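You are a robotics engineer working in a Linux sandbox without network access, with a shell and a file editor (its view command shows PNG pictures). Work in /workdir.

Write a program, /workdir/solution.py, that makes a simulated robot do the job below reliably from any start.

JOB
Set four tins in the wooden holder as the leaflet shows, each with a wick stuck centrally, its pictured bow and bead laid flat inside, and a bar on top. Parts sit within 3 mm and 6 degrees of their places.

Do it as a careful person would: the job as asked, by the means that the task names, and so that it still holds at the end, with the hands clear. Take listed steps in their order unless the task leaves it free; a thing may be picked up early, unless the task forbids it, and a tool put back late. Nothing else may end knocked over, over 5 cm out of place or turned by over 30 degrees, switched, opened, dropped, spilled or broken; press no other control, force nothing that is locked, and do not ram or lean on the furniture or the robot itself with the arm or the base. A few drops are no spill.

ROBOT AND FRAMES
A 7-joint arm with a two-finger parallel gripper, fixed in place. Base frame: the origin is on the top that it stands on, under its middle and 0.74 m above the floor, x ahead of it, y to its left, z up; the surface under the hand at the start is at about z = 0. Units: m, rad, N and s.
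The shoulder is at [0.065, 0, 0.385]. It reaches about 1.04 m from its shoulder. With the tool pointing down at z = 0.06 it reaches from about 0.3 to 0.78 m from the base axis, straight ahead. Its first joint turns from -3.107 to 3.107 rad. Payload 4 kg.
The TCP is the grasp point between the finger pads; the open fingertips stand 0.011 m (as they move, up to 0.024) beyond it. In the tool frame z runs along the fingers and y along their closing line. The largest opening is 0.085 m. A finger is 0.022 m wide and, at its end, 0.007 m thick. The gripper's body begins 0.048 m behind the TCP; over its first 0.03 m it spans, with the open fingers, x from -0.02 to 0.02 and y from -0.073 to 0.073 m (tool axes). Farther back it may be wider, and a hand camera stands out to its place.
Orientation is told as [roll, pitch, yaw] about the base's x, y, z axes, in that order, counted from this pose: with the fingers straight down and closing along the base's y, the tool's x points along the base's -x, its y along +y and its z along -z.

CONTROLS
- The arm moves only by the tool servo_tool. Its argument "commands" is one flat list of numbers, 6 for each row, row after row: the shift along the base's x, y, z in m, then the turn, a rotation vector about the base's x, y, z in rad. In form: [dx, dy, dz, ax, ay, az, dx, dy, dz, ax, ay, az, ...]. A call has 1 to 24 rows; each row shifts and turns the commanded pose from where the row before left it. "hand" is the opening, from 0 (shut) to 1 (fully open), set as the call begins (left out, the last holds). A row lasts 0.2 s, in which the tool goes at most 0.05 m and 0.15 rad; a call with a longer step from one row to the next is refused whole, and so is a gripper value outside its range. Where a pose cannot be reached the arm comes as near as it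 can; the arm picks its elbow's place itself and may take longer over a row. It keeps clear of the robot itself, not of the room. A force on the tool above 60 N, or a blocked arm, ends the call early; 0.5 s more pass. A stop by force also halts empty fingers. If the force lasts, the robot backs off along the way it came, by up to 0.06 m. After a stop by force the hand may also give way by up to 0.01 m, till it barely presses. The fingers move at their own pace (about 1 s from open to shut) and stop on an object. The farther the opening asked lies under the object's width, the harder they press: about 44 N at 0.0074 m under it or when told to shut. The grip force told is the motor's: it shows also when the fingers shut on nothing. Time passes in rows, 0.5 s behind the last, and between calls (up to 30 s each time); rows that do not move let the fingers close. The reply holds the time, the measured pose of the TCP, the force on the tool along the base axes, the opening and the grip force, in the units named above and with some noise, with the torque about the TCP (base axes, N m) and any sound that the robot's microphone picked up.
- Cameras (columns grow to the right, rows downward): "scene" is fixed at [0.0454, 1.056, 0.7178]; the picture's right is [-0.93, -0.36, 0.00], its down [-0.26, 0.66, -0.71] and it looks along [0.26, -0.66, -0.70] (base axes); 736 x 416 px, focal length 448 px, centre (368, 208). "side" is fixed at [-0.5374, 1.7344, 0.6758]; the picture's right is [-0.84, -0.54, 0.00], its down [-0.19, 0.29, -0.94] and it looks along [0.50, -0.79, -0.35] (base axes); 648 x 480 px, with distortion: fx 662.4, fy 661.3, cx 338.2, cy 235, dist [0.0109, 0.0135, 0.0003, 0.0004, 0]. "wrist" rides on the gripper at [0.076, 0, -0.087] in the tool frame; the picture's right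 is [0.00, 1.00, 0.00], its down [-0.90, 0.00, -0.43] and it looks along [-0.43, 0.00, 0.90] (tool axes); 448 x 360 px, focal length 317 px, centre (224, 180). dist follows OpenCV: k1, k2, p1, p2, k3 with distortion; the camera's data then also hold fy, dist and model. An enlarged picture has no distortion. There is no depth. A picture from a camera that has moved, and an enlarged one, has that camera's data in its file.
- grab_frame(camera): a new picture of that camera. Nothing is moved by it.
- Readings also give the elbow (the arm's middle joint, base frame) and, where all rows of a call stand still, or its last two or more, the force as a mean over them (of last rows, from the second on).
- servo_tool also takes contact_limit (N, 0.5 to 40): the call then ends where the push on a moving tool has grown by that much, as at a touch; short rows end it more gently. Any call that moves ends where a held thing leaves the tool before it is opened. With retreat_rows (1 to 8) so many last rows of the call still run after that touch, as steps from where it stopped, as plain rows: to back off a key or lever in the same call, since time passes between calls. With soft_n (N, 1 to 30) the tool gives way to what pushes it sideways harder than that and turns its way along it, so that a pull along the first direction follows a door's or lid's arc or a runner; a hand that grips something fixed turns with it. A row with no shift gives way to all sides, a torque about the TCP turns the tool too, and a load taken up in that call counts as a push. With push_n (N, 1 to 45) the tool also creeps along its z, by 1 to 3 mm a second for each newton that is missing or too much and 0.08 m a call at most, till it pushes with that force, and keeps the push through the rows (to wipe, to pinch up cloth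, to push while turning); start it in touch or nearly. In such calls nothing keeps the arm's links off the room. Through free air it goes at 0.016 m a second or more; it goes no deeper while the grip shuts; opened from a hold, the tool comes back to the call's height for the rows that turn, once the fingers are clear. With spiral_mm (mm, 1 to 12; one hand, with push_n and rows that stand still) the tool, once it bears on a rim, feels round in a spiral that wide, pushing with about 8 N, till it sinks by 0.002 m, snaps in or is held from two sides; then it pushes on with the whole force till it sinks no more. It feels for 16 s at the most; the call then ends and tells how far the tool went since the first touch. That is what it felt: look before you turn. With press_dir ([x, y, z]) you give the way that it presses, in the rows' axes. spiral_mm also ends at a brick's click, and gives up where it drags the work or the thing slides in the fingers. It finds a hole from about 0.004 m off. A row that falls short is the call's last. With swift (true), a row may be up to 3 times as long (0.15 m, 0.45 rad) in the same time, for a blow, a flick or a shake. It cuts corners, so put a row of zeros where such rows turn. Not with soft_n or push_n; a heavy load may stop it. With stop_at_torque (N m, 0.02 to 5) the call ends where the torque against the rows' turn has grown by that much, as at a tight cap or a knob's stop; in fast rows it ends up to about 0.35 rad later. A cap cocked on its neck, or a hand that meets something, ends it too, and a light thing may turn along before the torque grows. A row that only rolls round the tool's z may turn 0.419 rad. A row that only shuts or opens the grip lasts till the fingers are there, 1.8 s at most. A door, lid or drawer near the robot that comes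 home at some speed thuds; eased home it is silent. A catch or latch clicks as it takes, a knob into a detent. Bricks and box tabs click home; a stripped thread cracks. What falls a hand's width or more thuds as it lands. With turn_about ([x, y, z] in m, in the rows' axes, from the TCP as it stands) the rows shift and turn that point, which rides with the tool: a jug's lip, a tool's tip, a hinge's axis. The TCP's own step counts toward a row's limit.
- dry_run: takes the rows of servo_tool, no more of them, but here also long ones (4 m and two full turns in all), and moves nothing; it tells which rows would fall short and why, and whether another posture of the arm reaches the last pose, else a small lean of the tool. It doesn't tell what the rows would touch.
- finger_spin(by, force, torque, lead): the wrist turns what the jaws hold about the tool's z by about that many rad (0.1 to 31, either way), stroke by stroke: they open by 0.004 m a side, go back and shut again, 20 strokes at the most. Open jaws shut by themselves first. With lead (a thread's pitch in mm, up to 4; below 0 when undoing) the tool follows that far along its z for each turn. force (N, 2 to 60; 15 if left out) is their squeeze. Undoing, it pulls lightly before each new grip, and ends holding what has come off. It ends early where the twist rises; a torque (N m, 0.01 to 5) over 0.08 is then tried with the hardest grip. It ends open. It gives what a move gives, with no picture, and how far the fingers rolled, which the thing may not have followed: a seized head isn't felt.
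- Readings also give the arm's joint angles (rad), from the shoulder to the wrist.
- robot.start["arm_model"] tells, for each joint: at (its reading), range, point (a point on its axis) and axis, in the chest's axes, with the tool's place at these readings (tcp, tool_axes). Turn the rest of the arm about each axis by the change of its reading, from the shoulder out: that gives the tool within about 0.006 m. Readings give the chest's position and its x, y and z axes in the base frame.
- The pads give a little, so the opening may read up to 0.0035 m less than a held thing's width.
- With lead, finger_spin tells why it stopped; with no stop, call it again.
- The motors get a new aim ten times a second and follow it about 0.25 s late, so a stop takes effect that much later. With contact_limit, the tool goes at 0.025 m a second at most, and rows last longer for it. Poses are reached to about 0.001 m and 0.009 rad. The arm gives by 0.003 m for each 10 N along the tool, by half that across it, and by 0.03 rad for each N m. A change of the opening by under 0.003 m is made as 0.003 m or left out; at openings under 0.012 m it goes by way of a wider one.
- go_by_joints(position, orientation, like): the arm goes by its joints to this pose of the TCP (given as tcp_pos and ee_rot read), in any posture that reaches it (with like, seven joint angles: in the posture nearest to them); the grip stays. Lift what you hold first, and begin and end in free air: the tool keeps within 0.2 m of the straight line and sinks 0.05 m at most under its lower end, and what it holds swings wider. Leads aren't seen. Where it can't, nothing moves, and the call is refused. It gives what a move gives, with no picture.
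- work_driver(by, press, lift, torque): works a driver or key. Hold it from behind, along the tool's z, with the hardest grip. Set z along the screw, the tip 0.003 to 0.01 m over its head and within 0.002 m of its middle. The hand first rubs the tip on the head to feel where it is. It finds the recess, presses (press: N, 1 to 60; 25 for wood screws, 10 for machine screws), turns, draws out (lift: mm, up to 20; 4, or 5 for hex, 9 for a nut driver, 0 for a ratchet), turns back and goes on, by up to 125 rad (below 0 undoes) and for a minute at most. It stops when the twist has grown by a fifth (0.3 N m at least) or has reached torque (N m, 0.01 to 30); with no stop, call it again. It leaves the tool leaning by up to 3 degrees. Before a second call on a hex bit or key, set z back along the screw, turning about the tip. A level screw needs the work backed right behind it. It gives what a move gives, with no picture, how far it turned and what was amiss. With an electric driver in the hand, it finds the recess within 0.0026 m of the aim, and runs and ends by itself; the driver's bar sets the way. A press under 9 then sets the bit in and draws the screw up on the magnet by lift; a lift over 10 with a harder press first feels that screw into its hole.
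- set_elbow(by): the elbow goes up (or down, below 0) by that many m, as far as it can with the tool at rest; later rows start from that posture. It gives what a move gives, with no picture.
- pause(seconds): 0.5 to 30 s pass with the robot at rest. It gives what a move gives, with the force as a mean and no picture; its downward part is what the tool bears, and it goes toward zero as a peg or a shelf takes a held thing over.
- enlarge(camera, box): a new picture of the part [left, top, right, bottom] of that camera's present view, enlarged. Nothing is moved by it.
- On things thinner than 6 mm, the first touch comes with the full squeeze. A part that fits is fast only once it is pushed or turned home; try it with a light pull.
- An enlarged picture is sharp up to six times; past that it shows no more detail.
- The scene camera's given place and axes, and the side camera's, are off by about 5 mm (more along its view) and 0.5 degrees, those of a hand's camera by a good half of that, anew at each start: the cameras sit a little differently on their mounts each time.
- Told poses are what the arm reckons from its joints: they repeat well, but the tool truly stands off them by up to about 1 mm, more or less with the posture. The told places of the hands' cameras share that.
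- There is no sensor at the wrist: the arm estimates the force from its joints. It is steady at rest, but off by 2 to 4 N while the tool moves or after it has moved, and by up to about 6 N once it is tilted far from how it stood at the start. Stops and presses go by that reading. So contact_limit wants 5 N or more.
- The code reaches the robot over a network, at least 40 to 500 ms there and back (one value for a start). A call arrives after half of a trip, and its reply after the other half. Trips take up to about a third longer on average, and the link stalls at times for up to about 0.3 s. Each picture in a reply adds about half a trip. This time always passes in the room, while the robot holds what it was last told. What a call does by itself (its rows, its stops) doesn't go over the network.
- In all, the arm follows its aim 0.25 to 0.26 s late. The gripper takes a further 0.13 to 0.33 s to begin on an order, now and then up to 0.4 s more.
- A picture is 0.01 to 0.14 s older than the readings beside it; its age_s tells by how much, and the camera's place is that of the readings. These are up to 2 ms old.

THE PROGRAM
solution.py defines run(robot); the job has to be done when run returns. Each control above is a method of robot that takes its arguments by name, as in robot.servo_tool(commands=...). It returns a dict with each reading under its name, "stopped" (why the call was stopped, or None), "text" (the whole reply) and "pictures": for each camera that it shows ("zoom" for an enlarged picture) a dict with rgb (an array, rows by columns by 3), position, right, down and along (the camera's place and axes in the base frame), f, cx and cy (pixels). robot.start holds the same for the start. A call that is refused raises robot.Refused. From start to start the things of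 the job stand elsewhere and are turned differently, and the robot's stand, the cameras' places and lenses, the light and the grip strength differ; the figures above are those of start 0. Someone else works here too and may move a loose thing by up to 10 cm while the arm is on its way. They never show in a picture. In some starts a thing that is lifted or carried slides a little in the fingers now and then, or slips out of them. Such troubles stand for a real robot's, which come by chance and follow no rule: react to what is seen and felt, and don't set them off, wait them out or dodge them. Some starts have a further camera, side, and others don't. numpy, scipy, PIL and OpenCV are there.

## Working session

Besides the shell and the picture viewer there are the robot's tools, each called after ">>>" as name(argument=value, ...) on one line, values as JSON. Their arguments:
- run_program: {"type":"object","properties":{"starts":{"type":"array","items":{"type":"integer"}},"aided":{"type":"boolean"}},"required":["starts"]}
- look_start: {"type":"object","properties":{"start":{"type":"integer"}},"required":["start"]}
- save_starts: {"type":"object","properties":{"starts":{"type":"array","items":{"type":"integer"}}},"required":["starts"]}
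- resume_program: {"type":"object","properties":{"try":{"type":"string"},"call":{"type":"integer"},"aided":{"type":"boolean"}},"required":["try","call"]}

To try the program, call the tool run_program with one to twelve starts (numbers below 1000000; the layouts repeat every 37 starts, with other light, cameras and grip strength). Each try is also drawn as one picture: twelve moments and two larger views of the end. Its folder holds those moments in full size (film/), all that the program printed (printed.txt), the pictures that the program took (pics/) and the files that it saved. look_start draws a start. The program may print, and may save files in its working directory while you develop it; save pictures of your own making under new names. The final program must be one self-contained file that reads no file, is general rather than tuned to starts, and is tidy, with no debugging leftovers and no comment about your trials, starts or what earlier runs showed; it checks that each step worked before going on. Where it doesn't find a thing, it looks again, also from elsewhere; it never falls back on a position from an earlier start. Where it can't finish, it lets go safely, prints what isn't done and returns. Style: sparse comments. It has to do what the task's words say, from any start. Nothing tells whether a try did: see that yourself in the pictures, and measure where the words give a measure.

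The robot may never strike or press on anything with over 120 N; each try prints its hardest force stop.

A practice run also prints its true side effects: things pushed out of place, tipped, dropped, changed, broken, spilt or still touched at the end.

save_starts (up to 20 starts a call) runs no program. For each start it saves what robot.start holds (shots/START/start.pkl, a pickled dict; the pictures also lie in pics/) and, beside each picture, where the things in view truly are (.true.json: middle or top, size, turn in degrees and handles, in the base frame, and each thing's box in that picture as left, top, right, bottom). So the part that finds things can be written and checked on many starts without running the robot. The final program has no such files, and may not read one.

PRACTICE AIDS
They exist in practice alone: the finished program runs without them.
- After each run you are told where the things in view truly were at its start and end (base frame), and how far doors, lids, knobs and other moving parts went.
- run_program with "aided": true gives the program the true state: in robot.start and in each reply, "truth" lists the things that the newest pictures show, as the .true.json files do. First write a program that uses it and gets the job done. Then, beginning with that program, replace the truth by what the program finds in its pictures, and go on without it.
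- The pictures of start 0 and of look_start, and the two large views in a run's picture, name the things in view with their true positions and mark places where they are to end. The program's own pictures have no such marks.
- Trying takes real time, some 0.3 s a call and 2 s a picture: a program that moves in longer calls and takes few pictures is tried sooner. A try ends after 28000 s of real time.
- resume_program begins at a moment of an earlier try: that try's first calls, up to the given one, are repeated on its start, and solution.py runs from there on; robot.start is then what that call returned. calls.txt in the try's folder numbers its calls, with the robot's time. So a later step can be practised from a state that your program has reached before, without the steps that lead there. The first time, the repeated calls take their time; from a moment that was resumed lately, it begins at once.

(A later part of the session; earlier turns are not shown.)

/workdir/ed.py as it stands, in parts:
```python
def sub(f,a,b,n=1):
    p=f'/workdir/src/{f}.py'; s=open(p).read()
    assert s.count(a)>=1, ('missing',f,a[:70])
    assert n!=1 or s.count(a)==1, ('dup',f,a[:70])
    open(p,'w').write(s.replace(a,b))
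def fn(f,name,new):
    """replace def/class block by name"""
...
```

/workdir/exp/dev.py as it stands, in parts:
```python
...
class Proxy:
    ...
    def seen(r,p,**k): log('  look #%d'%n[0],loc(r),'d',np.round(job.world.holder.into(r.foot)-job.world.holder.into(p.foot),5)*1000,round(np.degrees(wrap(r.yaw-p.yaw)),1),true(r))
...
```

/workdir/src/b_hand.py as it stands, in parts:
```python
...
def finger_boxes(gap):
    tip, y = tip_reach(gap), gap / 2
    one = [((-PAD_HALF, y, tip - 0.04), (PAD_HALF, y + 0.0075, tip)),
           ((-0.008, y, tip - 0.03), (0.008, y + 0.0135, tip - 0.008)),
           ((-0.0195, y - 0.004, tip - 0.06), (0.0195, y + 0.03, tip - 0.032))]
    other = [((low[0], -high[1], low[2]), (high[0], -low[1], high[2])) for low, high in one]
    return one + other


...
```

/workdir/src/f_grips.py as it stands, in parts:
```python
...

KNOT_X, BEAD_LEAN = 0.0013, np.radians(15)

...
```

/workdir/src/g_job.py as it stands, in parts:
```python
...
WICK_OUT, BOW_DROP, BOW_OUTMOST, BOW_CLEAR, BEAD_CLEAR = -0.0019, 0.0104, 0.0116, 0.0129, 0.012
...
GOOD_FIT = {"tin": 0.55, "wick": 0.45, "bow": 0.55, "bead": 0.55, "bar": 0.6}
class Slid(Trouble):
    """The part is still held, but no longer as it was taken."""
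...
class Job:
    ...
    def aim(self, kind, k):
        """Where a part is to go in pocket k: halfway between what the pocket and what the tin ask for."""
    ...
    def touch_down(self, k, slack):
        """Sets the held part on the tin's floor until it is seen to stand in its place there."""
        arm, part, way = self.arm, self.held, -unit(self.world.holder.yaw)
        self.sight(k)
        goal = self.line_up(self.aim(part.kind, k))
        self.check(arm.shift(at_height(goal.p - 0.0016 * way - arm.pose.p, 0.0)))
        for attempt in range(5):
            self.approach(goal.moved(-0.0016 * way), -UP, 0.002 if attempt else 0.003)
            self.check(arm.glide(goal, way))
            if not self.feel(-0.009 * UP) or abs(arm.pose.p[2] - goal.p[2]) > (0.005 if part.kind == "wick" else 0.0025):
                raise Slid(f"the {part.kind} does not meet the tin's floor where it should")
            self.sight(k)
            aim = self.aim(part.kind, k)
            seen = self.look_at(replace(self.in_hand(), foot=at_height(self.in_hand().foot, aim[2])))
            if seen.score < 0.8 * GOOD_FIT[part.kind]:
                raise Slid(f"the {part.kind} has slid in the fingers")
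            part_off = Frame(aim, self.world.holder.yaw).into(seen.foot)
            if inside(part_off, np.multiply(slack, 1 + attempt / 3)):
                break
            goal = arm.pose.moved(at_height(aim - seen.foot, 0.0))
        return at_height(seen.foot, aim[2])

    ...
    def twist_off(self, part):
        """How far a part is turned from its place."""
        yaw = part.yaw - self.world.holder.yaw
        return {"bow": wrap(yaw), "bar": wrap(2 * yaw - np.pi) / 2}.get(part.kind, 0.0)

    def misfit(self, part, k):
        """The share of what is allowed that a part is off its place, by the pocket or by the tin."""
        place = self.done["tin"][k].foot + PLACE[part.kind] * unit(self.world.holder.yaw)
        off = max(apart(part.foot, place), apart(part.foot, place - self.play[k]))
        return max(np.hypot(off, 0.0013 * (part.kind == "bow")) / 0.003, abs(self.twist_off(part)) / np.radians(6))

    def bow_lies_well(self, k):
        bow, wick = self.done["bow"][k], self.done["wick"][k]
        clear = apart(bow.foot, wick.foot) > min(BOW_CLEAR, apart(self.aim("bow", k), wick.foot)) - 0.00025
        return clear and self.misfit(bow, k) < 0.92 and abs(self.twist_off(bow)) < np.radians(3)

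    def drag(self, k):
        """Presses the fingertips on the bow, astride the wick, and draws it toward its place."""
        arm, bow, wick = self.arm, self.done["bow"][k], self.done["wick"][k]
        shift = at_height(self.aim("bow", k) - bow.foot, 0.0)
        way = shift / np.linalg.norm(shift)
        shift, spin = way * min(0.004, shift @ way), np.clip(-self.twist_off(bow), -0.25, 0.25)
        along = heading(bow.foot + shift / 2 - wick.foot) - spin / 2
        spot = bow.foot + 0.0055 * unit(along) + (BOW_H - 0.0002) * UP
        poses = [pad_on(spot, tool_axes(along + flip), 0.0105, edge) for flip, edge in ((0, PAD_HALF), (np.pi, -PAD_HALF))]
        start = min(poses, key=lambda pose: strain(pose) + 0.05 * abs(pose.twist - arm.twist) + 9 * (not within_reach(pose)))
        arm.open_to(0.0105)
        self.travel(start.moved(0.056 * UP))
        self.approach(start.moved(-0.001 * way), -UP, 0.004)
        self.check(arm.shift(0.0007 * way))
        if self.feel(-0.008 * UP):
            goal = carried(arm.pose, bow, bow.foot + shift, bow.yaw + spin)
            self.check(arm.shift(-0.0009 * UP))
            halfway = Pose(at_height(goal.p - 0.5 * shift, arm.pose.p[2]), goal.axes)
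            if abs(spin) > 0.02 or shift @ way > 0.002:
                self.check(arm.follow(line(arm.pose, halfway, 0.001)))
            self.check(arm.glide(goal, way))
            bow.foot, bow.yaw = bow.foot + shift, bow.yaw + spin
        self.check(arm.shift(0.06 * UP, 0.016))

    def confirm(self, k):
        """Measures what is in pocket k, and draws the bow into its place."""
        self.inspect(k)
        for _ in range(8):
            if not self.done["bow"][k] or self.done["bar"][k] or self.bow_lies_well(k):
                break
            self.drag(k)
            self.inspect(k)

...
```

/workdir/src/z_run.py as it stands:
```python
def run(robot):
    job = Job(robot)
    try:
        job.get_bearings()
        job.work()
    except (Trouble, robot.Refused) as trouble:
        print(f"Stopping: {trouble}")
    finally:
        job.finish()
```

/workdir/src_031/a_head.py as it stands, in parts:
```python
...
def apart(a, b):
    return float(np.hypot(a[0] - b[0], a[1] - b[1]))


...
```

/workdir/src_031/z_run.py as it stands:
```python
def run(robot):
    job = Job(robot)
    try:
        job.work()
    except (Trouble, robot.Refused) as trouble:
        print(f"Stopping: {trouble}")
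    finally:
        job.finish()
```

```bash
cd /workdir; cat src/e_world.py; cat exp/dev.py; cat build.sh res.sh lg tr exp/cont.py vv.py ed.py
```

```text
# ---------------------------------------------------------------- what stands on the bench

STAND = np.array([-0.083, -0.123, 0.058]), np.array([0.123, 0.223, 0.101])
POLE = np.array([-0.085, 0.145, 0.0]), np.array([-0.015, 0.215, 0.7])
TRAY_HALF, TRAY_FLOOR, TRAY_RIM = np.array([0.097, 0.054]), 0.004, 0.008
CARD_HALF, CARD_TOP = np.array([0.092, 0.0225]), 0.006
LEAFLET_WIDTH, LEAFLET_HEIGHT, LEAFLET_SLOPE = 0.42, 0.3, np.radians(62)


def find_slab(views, area, palette, half):
    """A pale-edged, flat rectangle of the given size, or None."""
    grid = Grid(*area, 0.0025)
    edge, count = mosaic(views, grid, 0.007, palette.grey)
    taken, _ = mosaic(views, grid, 0.007, lambda view: 1 - palette.bare(view))
    taken[count == 0] = 0.5
    scores, yaws = best_turn(grid.step, 0.125, np.radians(np.arange(0, 180, 2)), lambda local: (
        mean_under(edge, inside(local, half) & ~inside(local, half - 0.004)) / 3
        + mean_under(taken, inside(local, half)) * 2 / 3
        - mean_under(taken, inside(local, half + 0.008) & ~inside(local, half + 0.001))))
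    for row, col in summits(scores, 0.65, 20):
        return Frame(grid.place(col, row), grid.frame.yaw + yaws[row, col])
    return None


def find_leaflet(views, holder, palette):
    """The middle of the leaflet's foot, with x pointing behind it, or None."""
    grid = Grid(holder, 0.6, 0.004)
    bare, count = mosaic(views, grid, 0.002, palette.bare)
    grey, _ = mosaic(views, grid, 0.002, palette.grey)
    sheet = np.float32((count > 0) * grey * (1 - bare))

    def score(local):
        depth, along = local[..., 0], abs(local[..., 1]) - LEAFLET_WIDTH / 2
        return (mean_under(sheet, (abs(depth - 0.005) < 0.005) & (along < 0))
                + mean_under(bare, (abs(depth + 0.005) < 0.005) & (along < 0))
                + mean_under(bare, (abs(depth - 0.005) < 0.005) & (abs(along - 0.02) < 0.02)) / 2) / 2.5

    scores, yaws = best_turn(grid.step, 0.26, np.radians(np.arange(0, 360, 1.5)), score)
    for row, col in summits(scores, 0.8, 30):
        return Frame(grid.place(col, row), holder.yaw + yaws[row, col])
    return None


def lies_on(frame, half, points):
    return inside(frame.into(points), half) if frame else np.zeros(np.shape(points)[:-1], bool)


def shell(low, high, step):
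    points = lattice(low, high, step)
    return points[np.any(np.isclose(points, low) | np.isclose(points, high), axis=1)]


def body_points(part):
    if part.kind == "wick":
        return np.vstack([part.foot + np.outer(np.linspace(0, WICK_H, 15), part.axis), tab_ring(part.foot, part.axis, 12)])
    if part.kind == "tin":
        return part.foot + np.vstack([ring(TIN_R, TIN_H, 48), ring(0.026, TIN_H / 2), ring(TIN_FOOT_R, 0)])
    if part.kind == "bead":
        return part.foot + np.vstack([ring(BEAD_R, BEAD_MID, 10), ring(0.004, 2 * BEAD_MID - 0.001, 5)])
    half, top = (BAR_HALF, BAR_H) if part.kind == "bar" else (BOW_HALF, BOW_H)
    return part.frame.out(lattice(-half, half, 0.005), part.foot[2] + top)


def box_gap(local, boxes):
    """The least distance of points from the boxes; below 0 inside one."""
    least = 1.0
    for low, high in boxes:
        beyond = np.maximum(np.subtract(low, local), local - high)
        worst = beyond.max(1)
        k = worst < min(least, 0.04)
        if k.any():
            least = min(least, np.where(worst[k] < 0, worst[k], np.linalg.norm(np.maximum(beyond[k], 0), axis=1)).min())
    return min(least, 0.04)


class World:
    """The holder, the tray, the loose parts and whatever else is in the hand's way."""

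    def __init__(self, views, holder):
        self.holder, self.area = holder, (holder, 0.45)
        self.palette = Palette(views, holder)
        self.leaflet = find_leaflet(views, holder, self.palette)
        self.parts = []
        self.map(views)

    def map(self, views):
        """Carves away all the space through which a camera has seen the bare top."""
        self.tray, self.card = (find_slab(views, self.area, self.palette, half) for half in (TRAY_HALF, CARD_HALF))
        self.grid = grid = Grid(self.holder, 0.6, 0.004)
        points = grid.points(0)
        clear = {view: cv2.erode(np.maximum(self.palette.bare(view), self.palette.wooden(view)), np.ones((2, 2)))
                 for view in views}
        known = self.on_holder(points, 0.006) | lies_on(self.tray, TRAY_HALF + 0.006, points)
        known |= lies_on(self.card, CARD_HALF + 0.006, points)
        known |= np.all((points[..., :2] > STAND[0][:2] - 0.03) & (points[..., :2] < STAND[1][:2] + 0.03), -1)
        for tin in spot_tins(views, self.area, self.palette):
            if fit_tin(showing(views, tin.middle), tin).score > 0.4:
                known |= np.linalg.norm(points - tin.foot, axis=-1) < TIN_R + 0.012
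        behind = np.zeros(grid.shape, bool)
        if self.leaflet:
            behind = inside(self.leaflet.into(points) - [0.15, 0], [0.152, LEAFLET_WIDTH / 2 + 0.004])

        share, count = mosaic(views, grid, 0.004, clear.get)
        solid = ndimage.binary_opening((share * count < 0.5) & ~known & ~behind, np.ones((5, 5)))
        self.heights = np.zeros(grid.shape)
        blobs, _ = ndimage.label(solid)
        big = np.bincount(blobs.ravel())[blobs] * grid.step ** 2 > 0.005
        levels = np.arange(0.008, 0.275, 0.012)
        cloud = []
        for z in levels:
            self.heights[solid] = z
            share, count = mosaic(views, grid, z, clear.get)
            above = solid & (share * count < 0.5) & (big | (z < 0.04))
            skin = solid & ~ndimage.binary_erosion(above, iterations=2, border_value=1)
            cloud.append(points[::2, ::2][skin[::2, ::2]] + z * UP)
            solid = above
        self.heights[behind] = 0.3
        cloud += [shell(*STAND, 0.012), shell(*POLE, 0.02)]
        if self.leaflet:
            face = lattice((0, -LEAFLET_WIDTH / 2), (LEAFLET_HEIGHT, LEAFLET_WIDTH / 2), 0.008)
            cloud.append(self.leaflet.out(face * [np.cos(LEAFLET_SLOPE), 1]) + np.outer(face[:, 0] * np.sin(LEAFLET_SLOPE), UP))
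        self.furniture = np.vstack(cloud)

        top = lattice(HOLDER_LOW, HOLDER_HIGH, 0.005)
        top = top[np.linalg.norm(top[:, None] - POCKETS, axis=2).min(1) > POCKET_R]
        low = [self.holder.out(top, HOLDER_TOP)]
        if self.card:
            low.append(self.card.out(lattice(-CARD_HALF, CARD_HALF, 0.005), CARD_TOP))
        if self.tray:
            low.append(self.tray.out(shell(-TRAY_HALF + 0.001, TRAY_HALF - 0.001, 0.004), TRAY_RIM))
        self.fixtures = np.vstack(low)

    def on_holder(self, points, margin=0.0):
        local = self.holder.into(points)
        return np.all((local > HOLDER_LOW - margin) & (local < HOLDER_HIGH + margin), -1)

    def pocket(self, k):
        return self.holder.out(POCKETS[k], POCKET_FLOOR)

    def cell(self, point):
        col, row = np.clip(self.grid.cell(point).round().astype(int), 0, 2 * self.grid.mid)
        return row, col

    def cluttered(self, point):
        return self.heights[self.cell(point)] > 0

    def floor(self, point):
        """The height of what a small thing at this place rests on."""
        for tin in self.of("tin"):
            if apart(tin.foot, point) < TIN_R - 0.004:
                return tin.foot[2] + TIN_FLOOR
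        if self.on_holder(point):
            return POCKET_FLOOR if min(apart(self.pocket(k), point) for k in range(4)) < POCKET_R else HOLDER_TOP
        if lies_on(self.tray, TRAY_HALF, point):
            return TRAY_FLOOR
        return CARD_TOP if lies_on(self.card, CARD_HALF, point) else 0.0

    def of(self, kind, placed=None):
        return [part for part in self.parts if part.kind == kind and placed in (None, part.placed)]

    def obstacles(self, skip=()):
        """A function that tells how near the hand, with its load, comes to anything."""
        small = np.vstack([self.fixtures] + [body_points(part) for part in self.parts if part not in skip])

        def clearance(pose, gap, load=()):
            boxes = finger_boxes(gap) + body_boxes(gap) + list(load)
            least = lowest(pose, body_boxes(gap))
            for points, size in ((self.furniture, 0.005), (small, 0.001)):
                near = points[(abs(points - pose.out([0, 0, -0.13])) < 0.25).all(1)]
                local = pose.into(near)
                local = local[(abs(local[:, :2]) < 0.14).all(1) & (local[:, 2] < 0.11)]
                if len(local):
                    least = min(least, box_gap(local, boxes) - size)
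            return least

        return clearance


import time, pickle
np.set_printoptions(suppress=True, linewidth=200, precision=2)
class PK(pickle.Pickler):
    def persistent_id(self,o):
        if isinstance(o,type) and globals().get(o.__name__) is o: return o.__name__
class UP_(pickle.Unpickler):
    def persistent_load(self,name): return globals()[name]
import builtins
class Proxy:
    def __init__(s,r): s.r,s.n,s.truth=r,0,None
    def __getattr__(s,k):
        f=getattr(s.r,k)
        if k in('start','Refused'): return f
        def g(**kw):
            s.n+=1; rep=f(**kw)
            if k not in('enlarge','grab_frame','dry_run'):
                c=np.reshape(kw.get('commands',[0]*6),(-1,6))
                builtins.print(s.n,f"{rep['clock']:.0f}s",k[:5],len(c),np.round(c.sum(0)*1000,1),'->',np.round(np.array(rep['tcp_pos'])*1000,1),np.round(np.array(rep['ee_rot'])*1000),'q',np.round(rep['joint angles'],2),'F',np.round(rep['wrist_force']),rep['finger_gap'],(rep['stopped'] or '')[:60],file=TRACE,flush=True)
            if rep.get('truth') and k in('enlarge','grab_frame'): s.truth=rep['truth']
            return rep
        return g
def run(robot):
    global TRACE; TRACE=open('trace.txt','w')
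    robot=Proxy(robot)
    if 'STATE' in globals():
        robot.start=dict(robot.r.start,pictures={'wrist':dict(rgb=np.zeros((360,448,3)),f=316.9,cx=224.,cy=180.)})
    job = Job(robot); job.patience=3; t0=time.time(); LOG=open('log.txt','w'); VIEWS=[]
    def log(*a): print(f'{job.arm.reply["clock"]:.0f}s', *a, file=LOG, flush=True)
    def loc(p):
        h=job.world.holder
        return f'{p.kind} {np.append(h.into(p.foot),p.foot[2])*1000} yaw {np.degrees(wrap(p.yaw-h.yaw)):.1f}'+(f' ax {p.axis}' if p.kind=='wick' else '')+f' sc {p.score:.2f}'
    def hook(obj,name,after):
        f=getattr(obj,name)
        def g(*a,**k):
            r=f(*a,**k); after(r,*a,**k); return r
        setattr(obj,name,g)
    hook(job,'take_stock',lambda r,v:(log('STOCK',round(time.time()-t0),*['\n    '+loc(p) for p in job.world.parts if not p.placed]),pickle.dump(([(x.rgb.clip(0,255).astype(np.uint8),x.told,x.f,x.centre,x.gap) for x in v],job.mount,job.holder.origin,job.holder.yaw),open(f'survey{job.surveys}.pkl','wb'))))
    hook(job,'apply',lambda r,m,h,v:log('mount',m*1000,h.origin*1000,np.degrees(h.yaw)))
    hook(job,'plan',lambda r,ps,k:log('PLAN',k,loc(r[0]),'cost',round(r[1].cost,2),'direct',r[1].direct,'rights',r[1].rights,'lean',np.degrees(r[1].pose.tilt).round(),'twist',round(r[1].pose.twist,2),'w',r[1].wide))
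    n=[0]
    def true(p):
        T=robot.truth; T=T.get('things',[]) if isinstance(T,dict) else T or []
        T=[t for t in T if p.kind==t['name'].split()[-1]]
        if not T: return ''
        t=min(T,key=lambda t:apart(t['centre'],p.middle)); h=job.world.holder
        return f"TRUE {np.append(h.into(np.array(t['centre'])),t['centre'][2])*1000} yaw {np.degrees(wrap(np.radians(t['yaw']+90)-h.yaw)):.0f} tilt {t['tilt']}"
    def seen(r,p,**k): log('  look #%d'%n[0],loc(r),'d',np.round(job.world.holder.into(r.foot)-job.world.holder.into(p.foot),5)*1000,round(np.degrees(wrap(r.yaw-p.yaw)),1),true(r))
    step=job.step; job.true=true
    def dumped(kind,k):
        PK(open(f'state_{kind}{k}_{robot.n}.pkl','wb')).dump({a:getattr(job,a) for a in('mount','world','done','holder','ghosts','surveys','play')}); step(kind,k)
    job.step=dumped
    hook(job,'look_at',seen)
    def keep(r,*a): VIEWS.append((r.rgb.astype(np.uint8),r.told,r.f,r.centre,r.gap)); n[0]=len(VIEWS)-1
    hook(job,'close_up',keep)
    hook(job,'feel',lambda r,by:log('  feel',by*1000,r,'z',round(job.arm.pose.p[2]*1000,1),'F',job.arm.force))
    hook(job,'take',lambda r,*a:log('  took gap',job.arm.gap,job.arm.reply['grip_force'],'q',np.round(job.arm.reply['joint angles'],1)))
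    hook(job,'lifts_tin',lambda r,k:log('  lifts',r))
    hook(job.arm,'glide',lambda r,g,w:log('  glide left',round((g.p-job.arm.pose.p)@w*1000,2)))
    def insp(r,k):
        f=Frame(job.world.pocket(k),job.holder.yaw)
        log('INSPECT #%d'%n[0],k,*[f"| {p.kind} {f.into(p.foot)*1000} {np.degrees(job.twist_off(p)):.1f} m{job.misfit(p,k):.2f} s{p.score:.2f}"+(' t'+true(p).split()[-1] if true(p) else '') for p in job.contents(k)])
    hook(job,'inspect',insp)
    hook(job.arm,'unflip',lambda r:log('  UNFLIP',job.arm.reply['joint angles']))
    hook(job,'park',lambda r:log('  parked'))
    hook(job,'study',lambda r,w:log('  studied',loc(w)))
    hook(job.arm,'note',lambda r,rep:r and log('  STOP',r[:150],'gap',rep['finger_gap']))
    hook(job.arm,'can_follow',lambda r,p:r or log('  dry run says no'))
    globals()['print']=lambda *a,**k:(builtins.print(*a,**k), k.get('file') or builtins.print('!!',*a,file=LOG,flush=True))
    try:
        if 'STATE' in globals():
            import io,zlib,base64
            job.__dict__.update(UP_(io.BytesIO(zlib.decompress(base64.b64decode(STATE)))).load())
            job.arm.level=job.mount[6]; job.arm.note(job.arm.reply); job.arm.rest(1)
            experiment(job,log)
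        else: job.get_bearings(); job.work()
    except (Trouble, robot.Refused) as trouble:
        print(f"Stopping: {trouble}")
    finally:
        job.finish()
        pickle.dump((VIEWS,job.mount,job.holder.origin,job.holder.yaw),open('views.pkl','wb'))
        print('real',round(time.time()-t0))
#!/bin/bash
cat src/[a-y]_*.py ${1:-src/z_run.py} > solution.py
#!/bin/bash
# res.sh RUN START KINDk EXPFILE
f=$(ls runs/$1_start$2/state_$3_*.pkl); ./build.sh exp/dev.py; cat $4 >> solution.py
python -c "import zlib,base64;print('STATE=',base64.b64encode(zlib.compress(open('$f','rb').read())))" >> solution.py; echo $f; ls -la solution.py
#!/bin/bash
grep -v '^    ' runs/$1_start$2/log.txt | sed "s,STOP stopped in row.*as much as was asked.*gap,touch gap,; s,direct ,D,; s,rights ,R," | grep -v ' touch gap' | tr -s " " | cut -c1-${3:-210}
#!/bin/bash
cat runs/$1_start$2/trace.txt | tr -s ' ' | sed 's/servo //; s/\[ /[/g; s/\. / /g; s/\.\]/]/g; s/ \]/]/g' | awk -v m=${5:-0} "\$1>=$3 && \$1<=$4 && (\$3>=m || \$3!~/^[0-9]/)" | cut -c1-190
def experiment(job,log):
    job.work()
from lib import *
from tools import *
def views(run):
    V,mount,o,yaw=pickle.load(open(run+'/views.pkl','rb'))
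    return [mk(v,mount) for v in V],Frame(o,yaw)
def mk(v,mount):
    rgb,told,f,c,gap=v
    return View(dict(rgb=rgb,position=told[0],right=told[1][0],down=told[1][1],along=told[1][2],f=f,cx=c[0]+.5,cy=c[1]+.5),gap).mounted(mount)
def survey(run,n=1):
    V,mount,o,yaw=pickle.load(open(f'{run}/survey{n}.pkl','rb'))
    return [mk(v,mount) for v in V],Frame(o,yaw)
def bgr(v,mask=False):
    im=v.rgb.clip(0,255).astype(np.uint8)[:,:,::-1].copy()
    if mask:
        cs,_=cv2.findContours(np.uint8(v.free<.5),cv2.RETR_LIST,cv2.CHAIN_APPROX_NONE); cv2.drawContours(im,cs,-1,(0,0,255),1)
    return im
def dots(im,v,pts,col=(0,255,0)):
    for p in v.project(pts): cv2.circle(im,tuple(int(round(x*8)) for x in p),8,col,-1,cv2.LINE_AA,3)
    return im
import re
np.set_printoptions(suppress=True,precision=2,linewidth=200)
def looks(run):
    V,h=views(run); L={}
    for l in open(run+'/log.txt'):
        m=re.search(r'look #(\d+) (\w+) \[(.*?)\] yaw (\S+)(?: ax \[(.*?)\])?',l)
        if m:
            x=np.array(m[3].split(),float)/1000
            L[int(m[1])]=Part(m[2],h.out(x[:2],x[2]),h.yaw+np.radians(float(m[4])),np.array(m[5].split(),float) if m[5] else UP)
    return V,h,L
def show(run,ks,cols=3,scale=1.0,marks=True):
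    V,h,L=looks(run); ims=[]
    for k in ks:
        im=bgr(V[k],marks)
        if k in L and marks: dots(im,V[k],body_points(L[k]))
        cv2.putText(im,str(k),(3,14),0,.5,(0,255,255)); ims.append(im)
    montage(ims,cols,scale=scale)
def crop(v,p,half,out=330):
    c=v.project(p); r=half*v.scale(p); s=out/2/r
    M=np.array([[s,0,out/2-s*c[0]],[0,s,out/2-s*c[1]]])
    im=cv2.warpAffine(bgr(v),M,(out,out),flags=cv2.INTER_CUBIC)
    def mark(P,col=(0,255,0)):
        for q in v.project(P)*s+M[:,2]: cv2.circle(im,tuple(int(x) for x in q),1,col,-1)
        return im
    return im,mark
def sub(f,a,b,n=1):
    p=f'/workdir/src/{f}.py'; s=open(p).read()
    assert s.count(a)>=1, ('missing',f,a[:70])
    assert n!=1 or s.count(a)==1, ('dup',f,a[:70])
    open(p,'w').write(s.replace(a,b))
def fn(f,name,new):
    """replace def/class block by name"""
    import re
    p=f'/workdir/src/{f}.py'; L=open(p).read().split('\n')
    idx=[i for i,l in enumerate(L) if re.match(r'\s*(def|class) '+name+r'\b',l)]
    assert len(idx)==1,(name,idx)
    i=idx[0]; ind=len(L[i])-len(L[i].lstrip()); j=i+1
    while j<len(L) and (not L[j].strip() or len(L[j])-len(L[j].lstrip())>ind): j+=1
    while not L[j-1].strip(): j-=1
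    if not new.strip():
        while j<len(L) and not L[j].strip(): j+=1
        L[i:j]=[]
    else: L[i:j]=new.strip('\n').split('\n')
    open(p,'w').write('\n'.join(L))
```

```bash
cd /workdir; python - <<'E'
from ed import *
sub('b_hand',"((-0.0195, y - 0.004, tip - 0.06)","((-0.0195, 0.9 * y, tip - 0.06)")
sub('f_grips',"KNOT_X, BEAD_LEAN = 0.0013, np.radians(15)","KNOT_X = 0.0013")
sub('g_job',"""            if seen.score < 0.8 * GOOD_FIT[part.kind]:
                raise Slid(f"the {part.kind} has slid in the fingers")
            part_off""","""            if seen.score < (0.25 if part.kind == "bead" else 0.36):
                raise Slid(f"the {part.kind} has slid in the fingers")
            part_off""")
fn('g_job','bow_lies_well','''
    def bow_lies_well(self, k, strict):
        bow, wick = self.done["bow"][k], self.done["wick"][k]
        clear = apart(bow.foot, wick.foot) > min(BOW_CLEAR, apart(self.aim("bow", k), wick.foot)) - 0.00025
        return clear and self.misfit(bow, k) < (0.9 if strict else 0.97) and abs(self.twist_off(bow)) < np.radians(3.5 if strict else 4.5)
''')
sub('g_job',"""        shift, spin = way * min(0.004, shift @ way), np.clip(-self.twist_off(bow), -0.25, 0.25)
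""","""        slips_off_tab = 0.0005 * (apart(bow.foot, wick.foot) < 0.0122 and shift @ way > 0.0012)
        shift, spin = way * min(0.004, shift @ way - slips_off_tab), np.clip(-self.twist_off(bow), -0.25, 0.25)
""")
sub('g_job',"""        for _ in range(8):
            if not self.done["bow"][k] or self.done["bar"][k] or self.bow_lies_well(k):""","""        for attempt in range(8):
            if not self.done["bow"][k] or self.done["bar"][k] or self.bow_lies_well(k, attempt < 3 and not self.done["bead"][k]):""")
E
./build.sh exp/dev.py; python -c "import solution"
```

```text
(no output)
```

>>> run_program(starts=[0,1,2,3,4,5], aided=true)

```text
start 0: the program ran to its end; ended at 1393 s after 932 calls; force stops 0; side effects: none; picture: runs/038_start0/film.png
truly, at the start (base frame, m): unwicked tin middle [0.212, 0.672, 0.013], turned -129.0 degrees; tabbed wick middle [0.19, 0.301, 0.027], turned -136.0 degrees; puffy black bow middle [0.251, 0.247, 0.008], turned -80.0 degrees; large yellow bead middle [0.209, 0.201, 0.011], turned -90.0 degrees; wick bar middle [0.468, 0.701, 0.006], turned 145.0 degrees; unwicked tin middle [0.073, 0.474, 0.013], turned 24.0 degrees; tabbed wick middle [0.37, 0.261, 0.027], turned 70.0 degrees; puffy red bow middle [0.167, 0.247, 0.008], turned -105.0 degrees; large green bead middle [0.293, 0.201, 0.011], turned -90.0 degrees; wick bar middle [0.348, 0.554, 0.006], turned -97.0 degrees; unwicked tin middle [0.39, 0.443, 0.013], turned 142.0 degrees; tabbed wick middle [0.391, 0.089, 0.027], turned -164.0 degrees; puffy blue bow middle [0.293, 0.247, 0.008], turned -90.0 degrees; large pink bead middle [0.167, 0.201, 0.011], turned -90.0 degrees; wick bar middle [0.25, 0.568, 0.006], turned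 98.0 degrees; unwicked tin middle [0.072, 0.671, 0.013], turned -63.0 degrees
truly, at the end (base frame, m): unwicked tin middle [0.282, 0.357, 0.019], turned -145.0 degrees; tabbed wick middle [0.279, 0.356, 0.035], turned -109.0 degrees; puffy black bow middle [0.293, 0.443, 0.013], turned -90.0 degrees; large yellow bead middle [0.268, 0.453, 0.015], turned -10.0 degrees; wick bar middle [0.281, 0.357, 0.035], turned -89.0 degrees; unwicked tin middle [0.281, 0.443, 0.019], turned -6.0 degrees; tabbed wick middle [0.279, 0.444, 0.035], turned 114.0 degrees; puffy red bow middle [0.294, 0.358, 0.013], turned -90.0 degrees; large green bead middle [0.268, 0.353, 0.016], turned -159.0 degrees; wick bar middle [0.188, 0.444, 0.035], turned -89.0 degrees; unwicked tin middle [0.19, 0.357, 0.019], turned 163.0 degrees; tabbed wick middle [0.187, 0.444, 0.035], turned -89.0 degrees; puffy blue bow middle [0.202, 0.445, 0.013], turned -90.0 degrees; large pink bead middle [0.176, 0.444, 0.016], turned 49.0 degrees; wick bar middle [0.281, 0.444, 0.035], turned 90.0 degrees; unwicked tin middle [0.19, 0.444, 0.019], turned -78.0 degrees
Not done: bead 2
real 654

start 1: the program ran to its end; ended at 1348 s after 902 calls; force stops 0; side effects: none; picture: runs/038_start1/film.png
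truly, at the start (base frame, m): unwicked tin middle [0.375, 0.343, 0.013], turned 173.0 degrees; tabbed wick middle [0.363, 0.204, 0.004], turned -84.0 degrees; puffy black bow middle [0.251, 0.247, 0.008], turned -80.0 degrees; large yellow bead middle [0.209, 0.201, 0.011], turned -90.0 degrees; wick bar middle [-0.007, 0.548, 0.006], turned -80.0 degrees; unwicked tin middle [0.057, 0.393, 0.013], turned -152.0 degrees; tabbed wick middle [0.084, 0.318, 0.027], turned 37.0 degrees; puffy red bow middle [0.167, 0.247, 0.008], turned -105.0 degrees; large green bead middle [0.293, 0.201, 0.011], turned -90.0 degrees; wick bar middle [0.322, 0.65, 0.006], turned 147.0 degrees; unwicked tin middle [0.202, 0.683, 0.013], turned 3.0 degrees; tabbed wick middle [0.286, 0.087, 0.027], turned 178.0 degrees; puffy blue bow middle [0.293, 0.247, 0.008], turned -90.0 degrees; large pink bead middle [0.167, 0.201, 0.011], turned -90.0 degrees; wick bar middle [0.084, 0.553, 0.006], turned -61.0 degrees; unwicked tin middle [0.343, 0.558, 0.013], turned -26.0 degrees
truly, at the end (base frame, m): unwicked tin middle [0.282, 0.443, 0.019], turned -171.0 degrees; tabbed wick middle [0.187, 0.356, 0.035], turned 68.0 degrees; puffy black bow middle [0.294, 0.443, 0.013], turned -89.0 degrees; large yellow bead middle [0.209, 0.201, 0.011], turned -90.0 degrees; wick bar middle [-0.007, 0.548, 0.006], turned -80.0 degrees; unwicked tin middle [0.19, 0.443, 0.019], turned -170.0 degrees; tabbed wick middle [0.188, 0.443, 0.035], turned 32.0 degrees; puffy red bow middle [0.28, 0.372, 0.018], turned 106.0 degrees; large green bead middle [0.293, 0.201, 0.011], turned -90.0 degrees; wick bar middle [0.322, 0.65, 0.006], turned 147.0 degrees; unwicked tin middle [0.19, 0.357, 0.019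], turned 0.0 degrees; tabbed wick middle [0.28, 0.357, 0.035], turned -141.0 degrees; puffy blue bow middle [0.202, 0.443, 0.013], turned -87.0 degrees; large pink bead middle [0.167, 0.201, 0.011], turned -90.0 degrees; wick bar middle [0.084, 0.553, 0.006], turned -61.0 degrees; unwicked tin middle [0.282, 0.357, 0.019], turned -27.0 degrees
tin 1: a tin is not where it was
bow 3: the arm was stopped: stopped in row 16: the held thing left the tool; the commanded pose is now the measured one
bow 3: the arm was stopped: stopped in row 13: the held thing left the tool; the commanded pose is now the measured one
bow 3: no bow was found
Stopping: bow 3 could not be put in
Not done: bow 3, bow 4, bead 1, bead 2, bead 3, bead 4, bar 1, bar 2, bar 3, bar 4
real 652

start 2: the program ran to its end; ended at 1496 s after 970 calls; force stops 0; side effects: none; picture: runs/038_start2/film.png
truly, at the start (base frame, m): unwicked tin middle [0.422, 0.375, 0.013], turned 77.0 degrees; tabbed wick middle [0.578, -0.079, 0.027], turned 75.0 degrees; puffy black bow middle [0.423, -0.003, 0.008], turned -125.0 degrees; large yellow bead middle [0.361, -0.006, 0.011], turned -135.0 degrees; wick bar middle [0.72, 0.2, 0.006], turned -70.0 degrees; unwicked tin middle [0.398, 0.268, 0.013], turned -130.0 degrees; tabbed wick middle [0.399, -0.202, 0.027], turned 80.0 degrees; puffy red bow middle [0.364, 0.056, 0.008], turned -150.0 degrees; large green bead middle [0.42, -0.065, 0.011], turned -135.0 degrees; wick bar middle [0.757, 0.31, 0.006], turned -50.0 degrees; unwicked tin middle [0.333, 0.181, 0.013], turned 45.0 degrees; tabbed wick middle [0.311, -0.115, 0.027], turned 52.0 degrees; puffy blue bow middle [0.453, -0.033, 0.008], turned -135.0 degrees;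 large pink bead middle [0.331, 0.024, 0.011], turned -135.0 degrees; wick bar middle [0.502, 0.302, 0.006], turned 0.0 degrees; unwicked tin middle [0.677, 0.081, 0.013], turned -135.0 degrees
truly, at the end (base frame, m): unwicked tin middle [0.518, 0.18, 0.019], turned 45.0 degrees; tabbed wick middle [0.522, 0.055, 0.035], turned 109.0 degrees; puffy black bow middle [0.592, 0.106, 0.013], turned -135.0 degrees; large yellow bead middle [0.572, 0.124, 0.016], turned -162.0 degrees; wick bar middle [0.523, 0.053, 0.035], turned 46.0 degrees; unwicked tin middle [0.522, 0.053, 0.019], turned -179.0 degrees; tabbed wick middle [0.517, 0.181, 0.035], turned 153.0 degrees; puffy red bow middle [0.531, 0.045, 0.013], turned -136.0 degrees; large green bead middle [0.511, 0.059, 0.016], turned -165.0 degrees; wick bar middle [0.456, 0.119, 0.035], turned -135.0 degrees; unwicked tin middle [0.584, 0.114, 0.019], turned 28.0 degrees; tabbed wick middle [0.456, 0.12, 0.035], turned 110.0 degrees; puffy blue bow middle [0.527, 0.17, 0.013], turned -137.0 degrees; large pink bead middle [0.509, 0.193, 0.016], turned 50.0 degrees; wick bar middle [0.518, 0.18, 0.035], turned 46.0 degrees; unwicked tin middle [0.457, 0.119, 0.019], turned -132.0 degrees
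Not done: bead 1, bead 3, bead 4
real 687

start 3: the program ran to its end; ended at 1348 s after 1061 calls; force stops 0; side effects: none; picture: runs/038_start3/film.png
truly, at the start (base frame, m): unwicked tin middle [0.12, 0.551, 0.013], turned -132.0 degrees; tabbed wick middle [0.37, 0.138, 0.027], turned 128.0 degrees; puffy black bow middle [0.292, 0.302, 0.008], turned -86.0 degrees; large yellow bead middle [0.245, 0.261, 0.011], turned -96.0 degrees; wick bar middle [0.38, 0.756, 0.006], turned -162.0 degrees; unwicked tin middle [0.225, 0.766, 0.013], turned 167.0 degrees; tabbed wick middle [0.174, 0.402, 0.027], turned 73.0 degrees; puffy red bow middle [0.209, 0.31, 0.008], turned -111.0 degrees; large green bead middle [0.329, 0.252, 0.011], turned -96.0 degrees; wick bar middle [0.405, 0.669, 0.006], turned -27.0 degrees; unwicked tin middle [0.305, 0.59, 0.013], turned 101.0 degrees; tabbed wick middle [0.148, 0.476, 0.027], turned -62.0 degrees; puffy blue bow middle [0.334, 0.298, 0.008], turned -96.0 degrees; large pink bead middle [0.204, 0.265, 0.011], turned -96.0 degrees; wick bar middle [0.448, 0.555, 0.006], turned -121.0 degrees; unwicked tin middle [0.108, 0.66, 0.013], turned 0.0 degrees
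truly, at the end (base frame, m): unwicked tin middle [0.332, 0.493, 0.019], turned -163.0 degrees; tabbed wick middle [0.33, 0.493, 0.035], turned -169.0 degrees; puffy black bow middle [0.344, 0.493, 0.013], turned -90.0 degrees; large yellow bead middle [0.319, 0.489, 0.016], turned -163.0 degrees; wick bar middle [0.331, 0.407, 0.035], turned -89.0 degrees; unwicked tin middle [0.24, 0.407, 0.019], turned 151.0 degrees; tabbed wick middle [0.33, 0.407, 0.035], turned 87.0 degrees; puffy red bow middle [0.344, 0.407, 0.013], turned -90.0 degrees; large green bead middle [0.318, 0.403, 0.016], turned -164.0 degrees; wick bar middle [0.405, 0.669, 0.006], turned -27.0 degrees; unwicked tin middle [0.332, 0.407, 0.019], turned 101.0 degrees; tabbed wick middle [0.238, 0.407, 0.035], turned -48.0 degrees; puffy blue bow middle [0.251, 0.494, 0.013], turned -91.0 degrees; large pink bead middle [0.223, 0.495, 0.016], turned -152.0 degrees; wick bar middle [0.238, 0.493, 0.035], turned -90.0 degrees; unwicked tin middle [0.239, 0.493, 0.019], turned -15.0 degrees
bar 4: no bar was found
bar 4: no bar was found
Stopping: the arm was stopped: stopped in row 2: the arm was blocked (arm near the robot's body); the commanded pose is now the measured one
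Not done: bead 1, bead 2, bead 3, bar 4
real 647

start 4: the program ran to its end; ended at 1462 s after 1177 calls; force stops 0; side effects: none; picture: runs/038_start4/film.png
truly, at the start (base frame, m): unwicked tin middle [0.274, 0.756, 0.013], turned 74.0 degrees; tabbed wick middle [0.417, 0.117, 0.027], turned 157.0 degrees; puffy black bow middle [0.251, 0.307, 0.008], turned -84.0 degrees; large yellow bead middle [0.205, 0.264, 0.011], turned -94.0 degrees; wick bar middle [0.523, 0.753, 0.006], turned -137.0 degrees; unwicked tin middle [0.1, 0.562, 0.013], turned 29.0 degrees; tabbed wick middle [0.408, 0.179, 0.004], turned -86.0 degrees; puffy red bow middle [0.167, 0.313, 0.008], turned -109.0 degrees; large green bead middle [0.289, 0.258, 0.011], turned -94.0 degrees; wick bar middle [0.338, 0.686, 0.006], turned -5.0 degrees; unwicked tin middle [0.199, 0.64, 0.013], turned -7.0 degrees; tabbed wick middle [0.405, 0.448, 0.027], turned -19.0 degrees; puffy blue bow middle [0.292, 0.304, 0.008], turned -94.0 degrees; large pink bead middle [0.163, 0.267, 0.011], turned -94.0 degrees; wick bar middle [0.419, 0.572, 0.006], turned 9.0 degrees; unwicked tin middle [0.423, 0.757, 0.013], turned -171.0 degrees
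truly, at the end (base frame, m): unwicked tin middle [0.332, 0.407, 0.019], turned 60.0 degrees; tabbed wick middle [0.33, 0.495, 0.035], turned -154.0 degrees; puffy black bow middle [0.344, 0.494, 0.013], turned -89.0 degrees; large yellow bead middle [0.317, 0.495, 0.016], turned -155.0 degrees; wick bar middle [0.331, 0.407, 0.035], turned -90.0 degrees; unwicked tin middle [0.332, 0.494, 0.019], turned -7.0 degrees; tabbed wick middle [0.238, 0.407, 0.035], turned 84.0 degrees; puffy red bow middle [0.343, 0.407, 0.013], turned -90.0 degrees; large green bead middle [0.318, 0.402, 0.015], turned -164.0 degrees; wick bar middle [0.239, 0.406, 0.035], turned 90.0 degrees; unwicked tin middle [0.24, 0.494, 0.019], turned -8.0 degrees; tabbed wick middle [0.236, 0.494, 0.036], turned 24.0 degrees; puffy blue bow middle [0.25, 0.494, 0.013], turned -90.0 degrees; large pink bead middle [0.224, 0.494, 0.016], turned 73.0 degrees; wick bar middle [0.238, 0.494, 0.035], turned 90.0 degrees; unwicked tin middle [0.239, 0.407, 0.019], turned -172.0 degrees
bar 4: no bar was found
Not done: wick 1, bead 1, bead 2, bead 3, bead 4
real 740

start 5: the program ran to its end; ended at 1416 s after 1008 calls; force stops 0; side effects: none; picture: runs/038_start5/film.png
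truly, at the start (base frame, m): unwicked tin middle [0.151, 0.612, 0.013], turned 170.0 degrees; tabbed wick middle [0.115, 0.343, 0.027], turned 168.0 degrees; puffy black bow middle [0.251, 0.297, 0.008], turned -80.0 degrees; large yellow bead middle [0.209, 0.251, 0.011], turned -90.0 degrees; wick bar middle [0.438, 0.747, 0.006], turned 74.0 degrees; unwicked tin middle [0.137, 0.772, 0.013], turned 146.0 degrees; tabbed wick middle [0.401, 0.3, 0.027], turned -107.0 degrees; puffy red bow middle [0.167, 0.297, 0.008], turned -105.0 degrees; large green bead middle [0.293, 0.251, 0.011], turned -90.0 degrees; wick bar middle [0.375, 0.463, 0.006], turned -29.0 degrees; unwicked tin middle [0.266, 0.701, 0.013], turned 91.0 degrees; tabbed wick middle [0.064, 0.284, 0.027], turned 19.0 degrees; puffy blue bow middle [0.293, 0.297, 0.008], turned -90.0 degrees; large pink bead middle [0.167, 0.251, 0.011], turned -90.0 degrees; wick bar middle [0.316, 0.797, 0.006], turned 42.0 degrees; unwicked tin middle [0.366, 0.628, 0.013], turned 19.0 degrees
truly, at the end (base frame, m): unwicked tin middle [0.282, 0.493, 0.019], turned 153.0 degrees; tabbed wick middle [0.28, 0.493, 0.035], turned -176.0 degrees; puffy black bow middle [0.294, 0.493, 0.013], turned -90.0 degrees; large yellow bead middle [0.266, 0.493, 0.016], turned -169.0 degrees; wick bar middle [0.282, 0.407, 0.035], turned 90.0 degrees; unwicked tin middle [0.189, 0.407, 0.019], turned 134.0 degrees; tabbed wick middle [0.28, 0.407, 0.035], turned -72.0 degrees; puffy red bow middle [0.294, 0.407, 0.013], turned -89.0 degrees; large green bead middle [0.269, 0.416, 0.015], turned -180.0 degrees; wick bar middle [0.282, 0.493, 0.035], turned -90.0 degrees; unwicked tin middle [0.282, 0.407, 0.019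], turned 81.0 degrees; tabbed wick middle [0.188, 0.407, 0.035], turned 19.0 degrees; puffy blue bow middle [0.201, 0.492, 0.013], turned -93.0 degrees; large pink bead middle [0.179, 0.503, 0.015], turned 135.0 degrees; wick bar middle [0.189, 0.407, 0.035], turned 90.0 degrees; unwicked tin middle [0.19, 0.493, 0.019], turned 31.0 degrees
Not done: bead 3, bead 4
real 674
```

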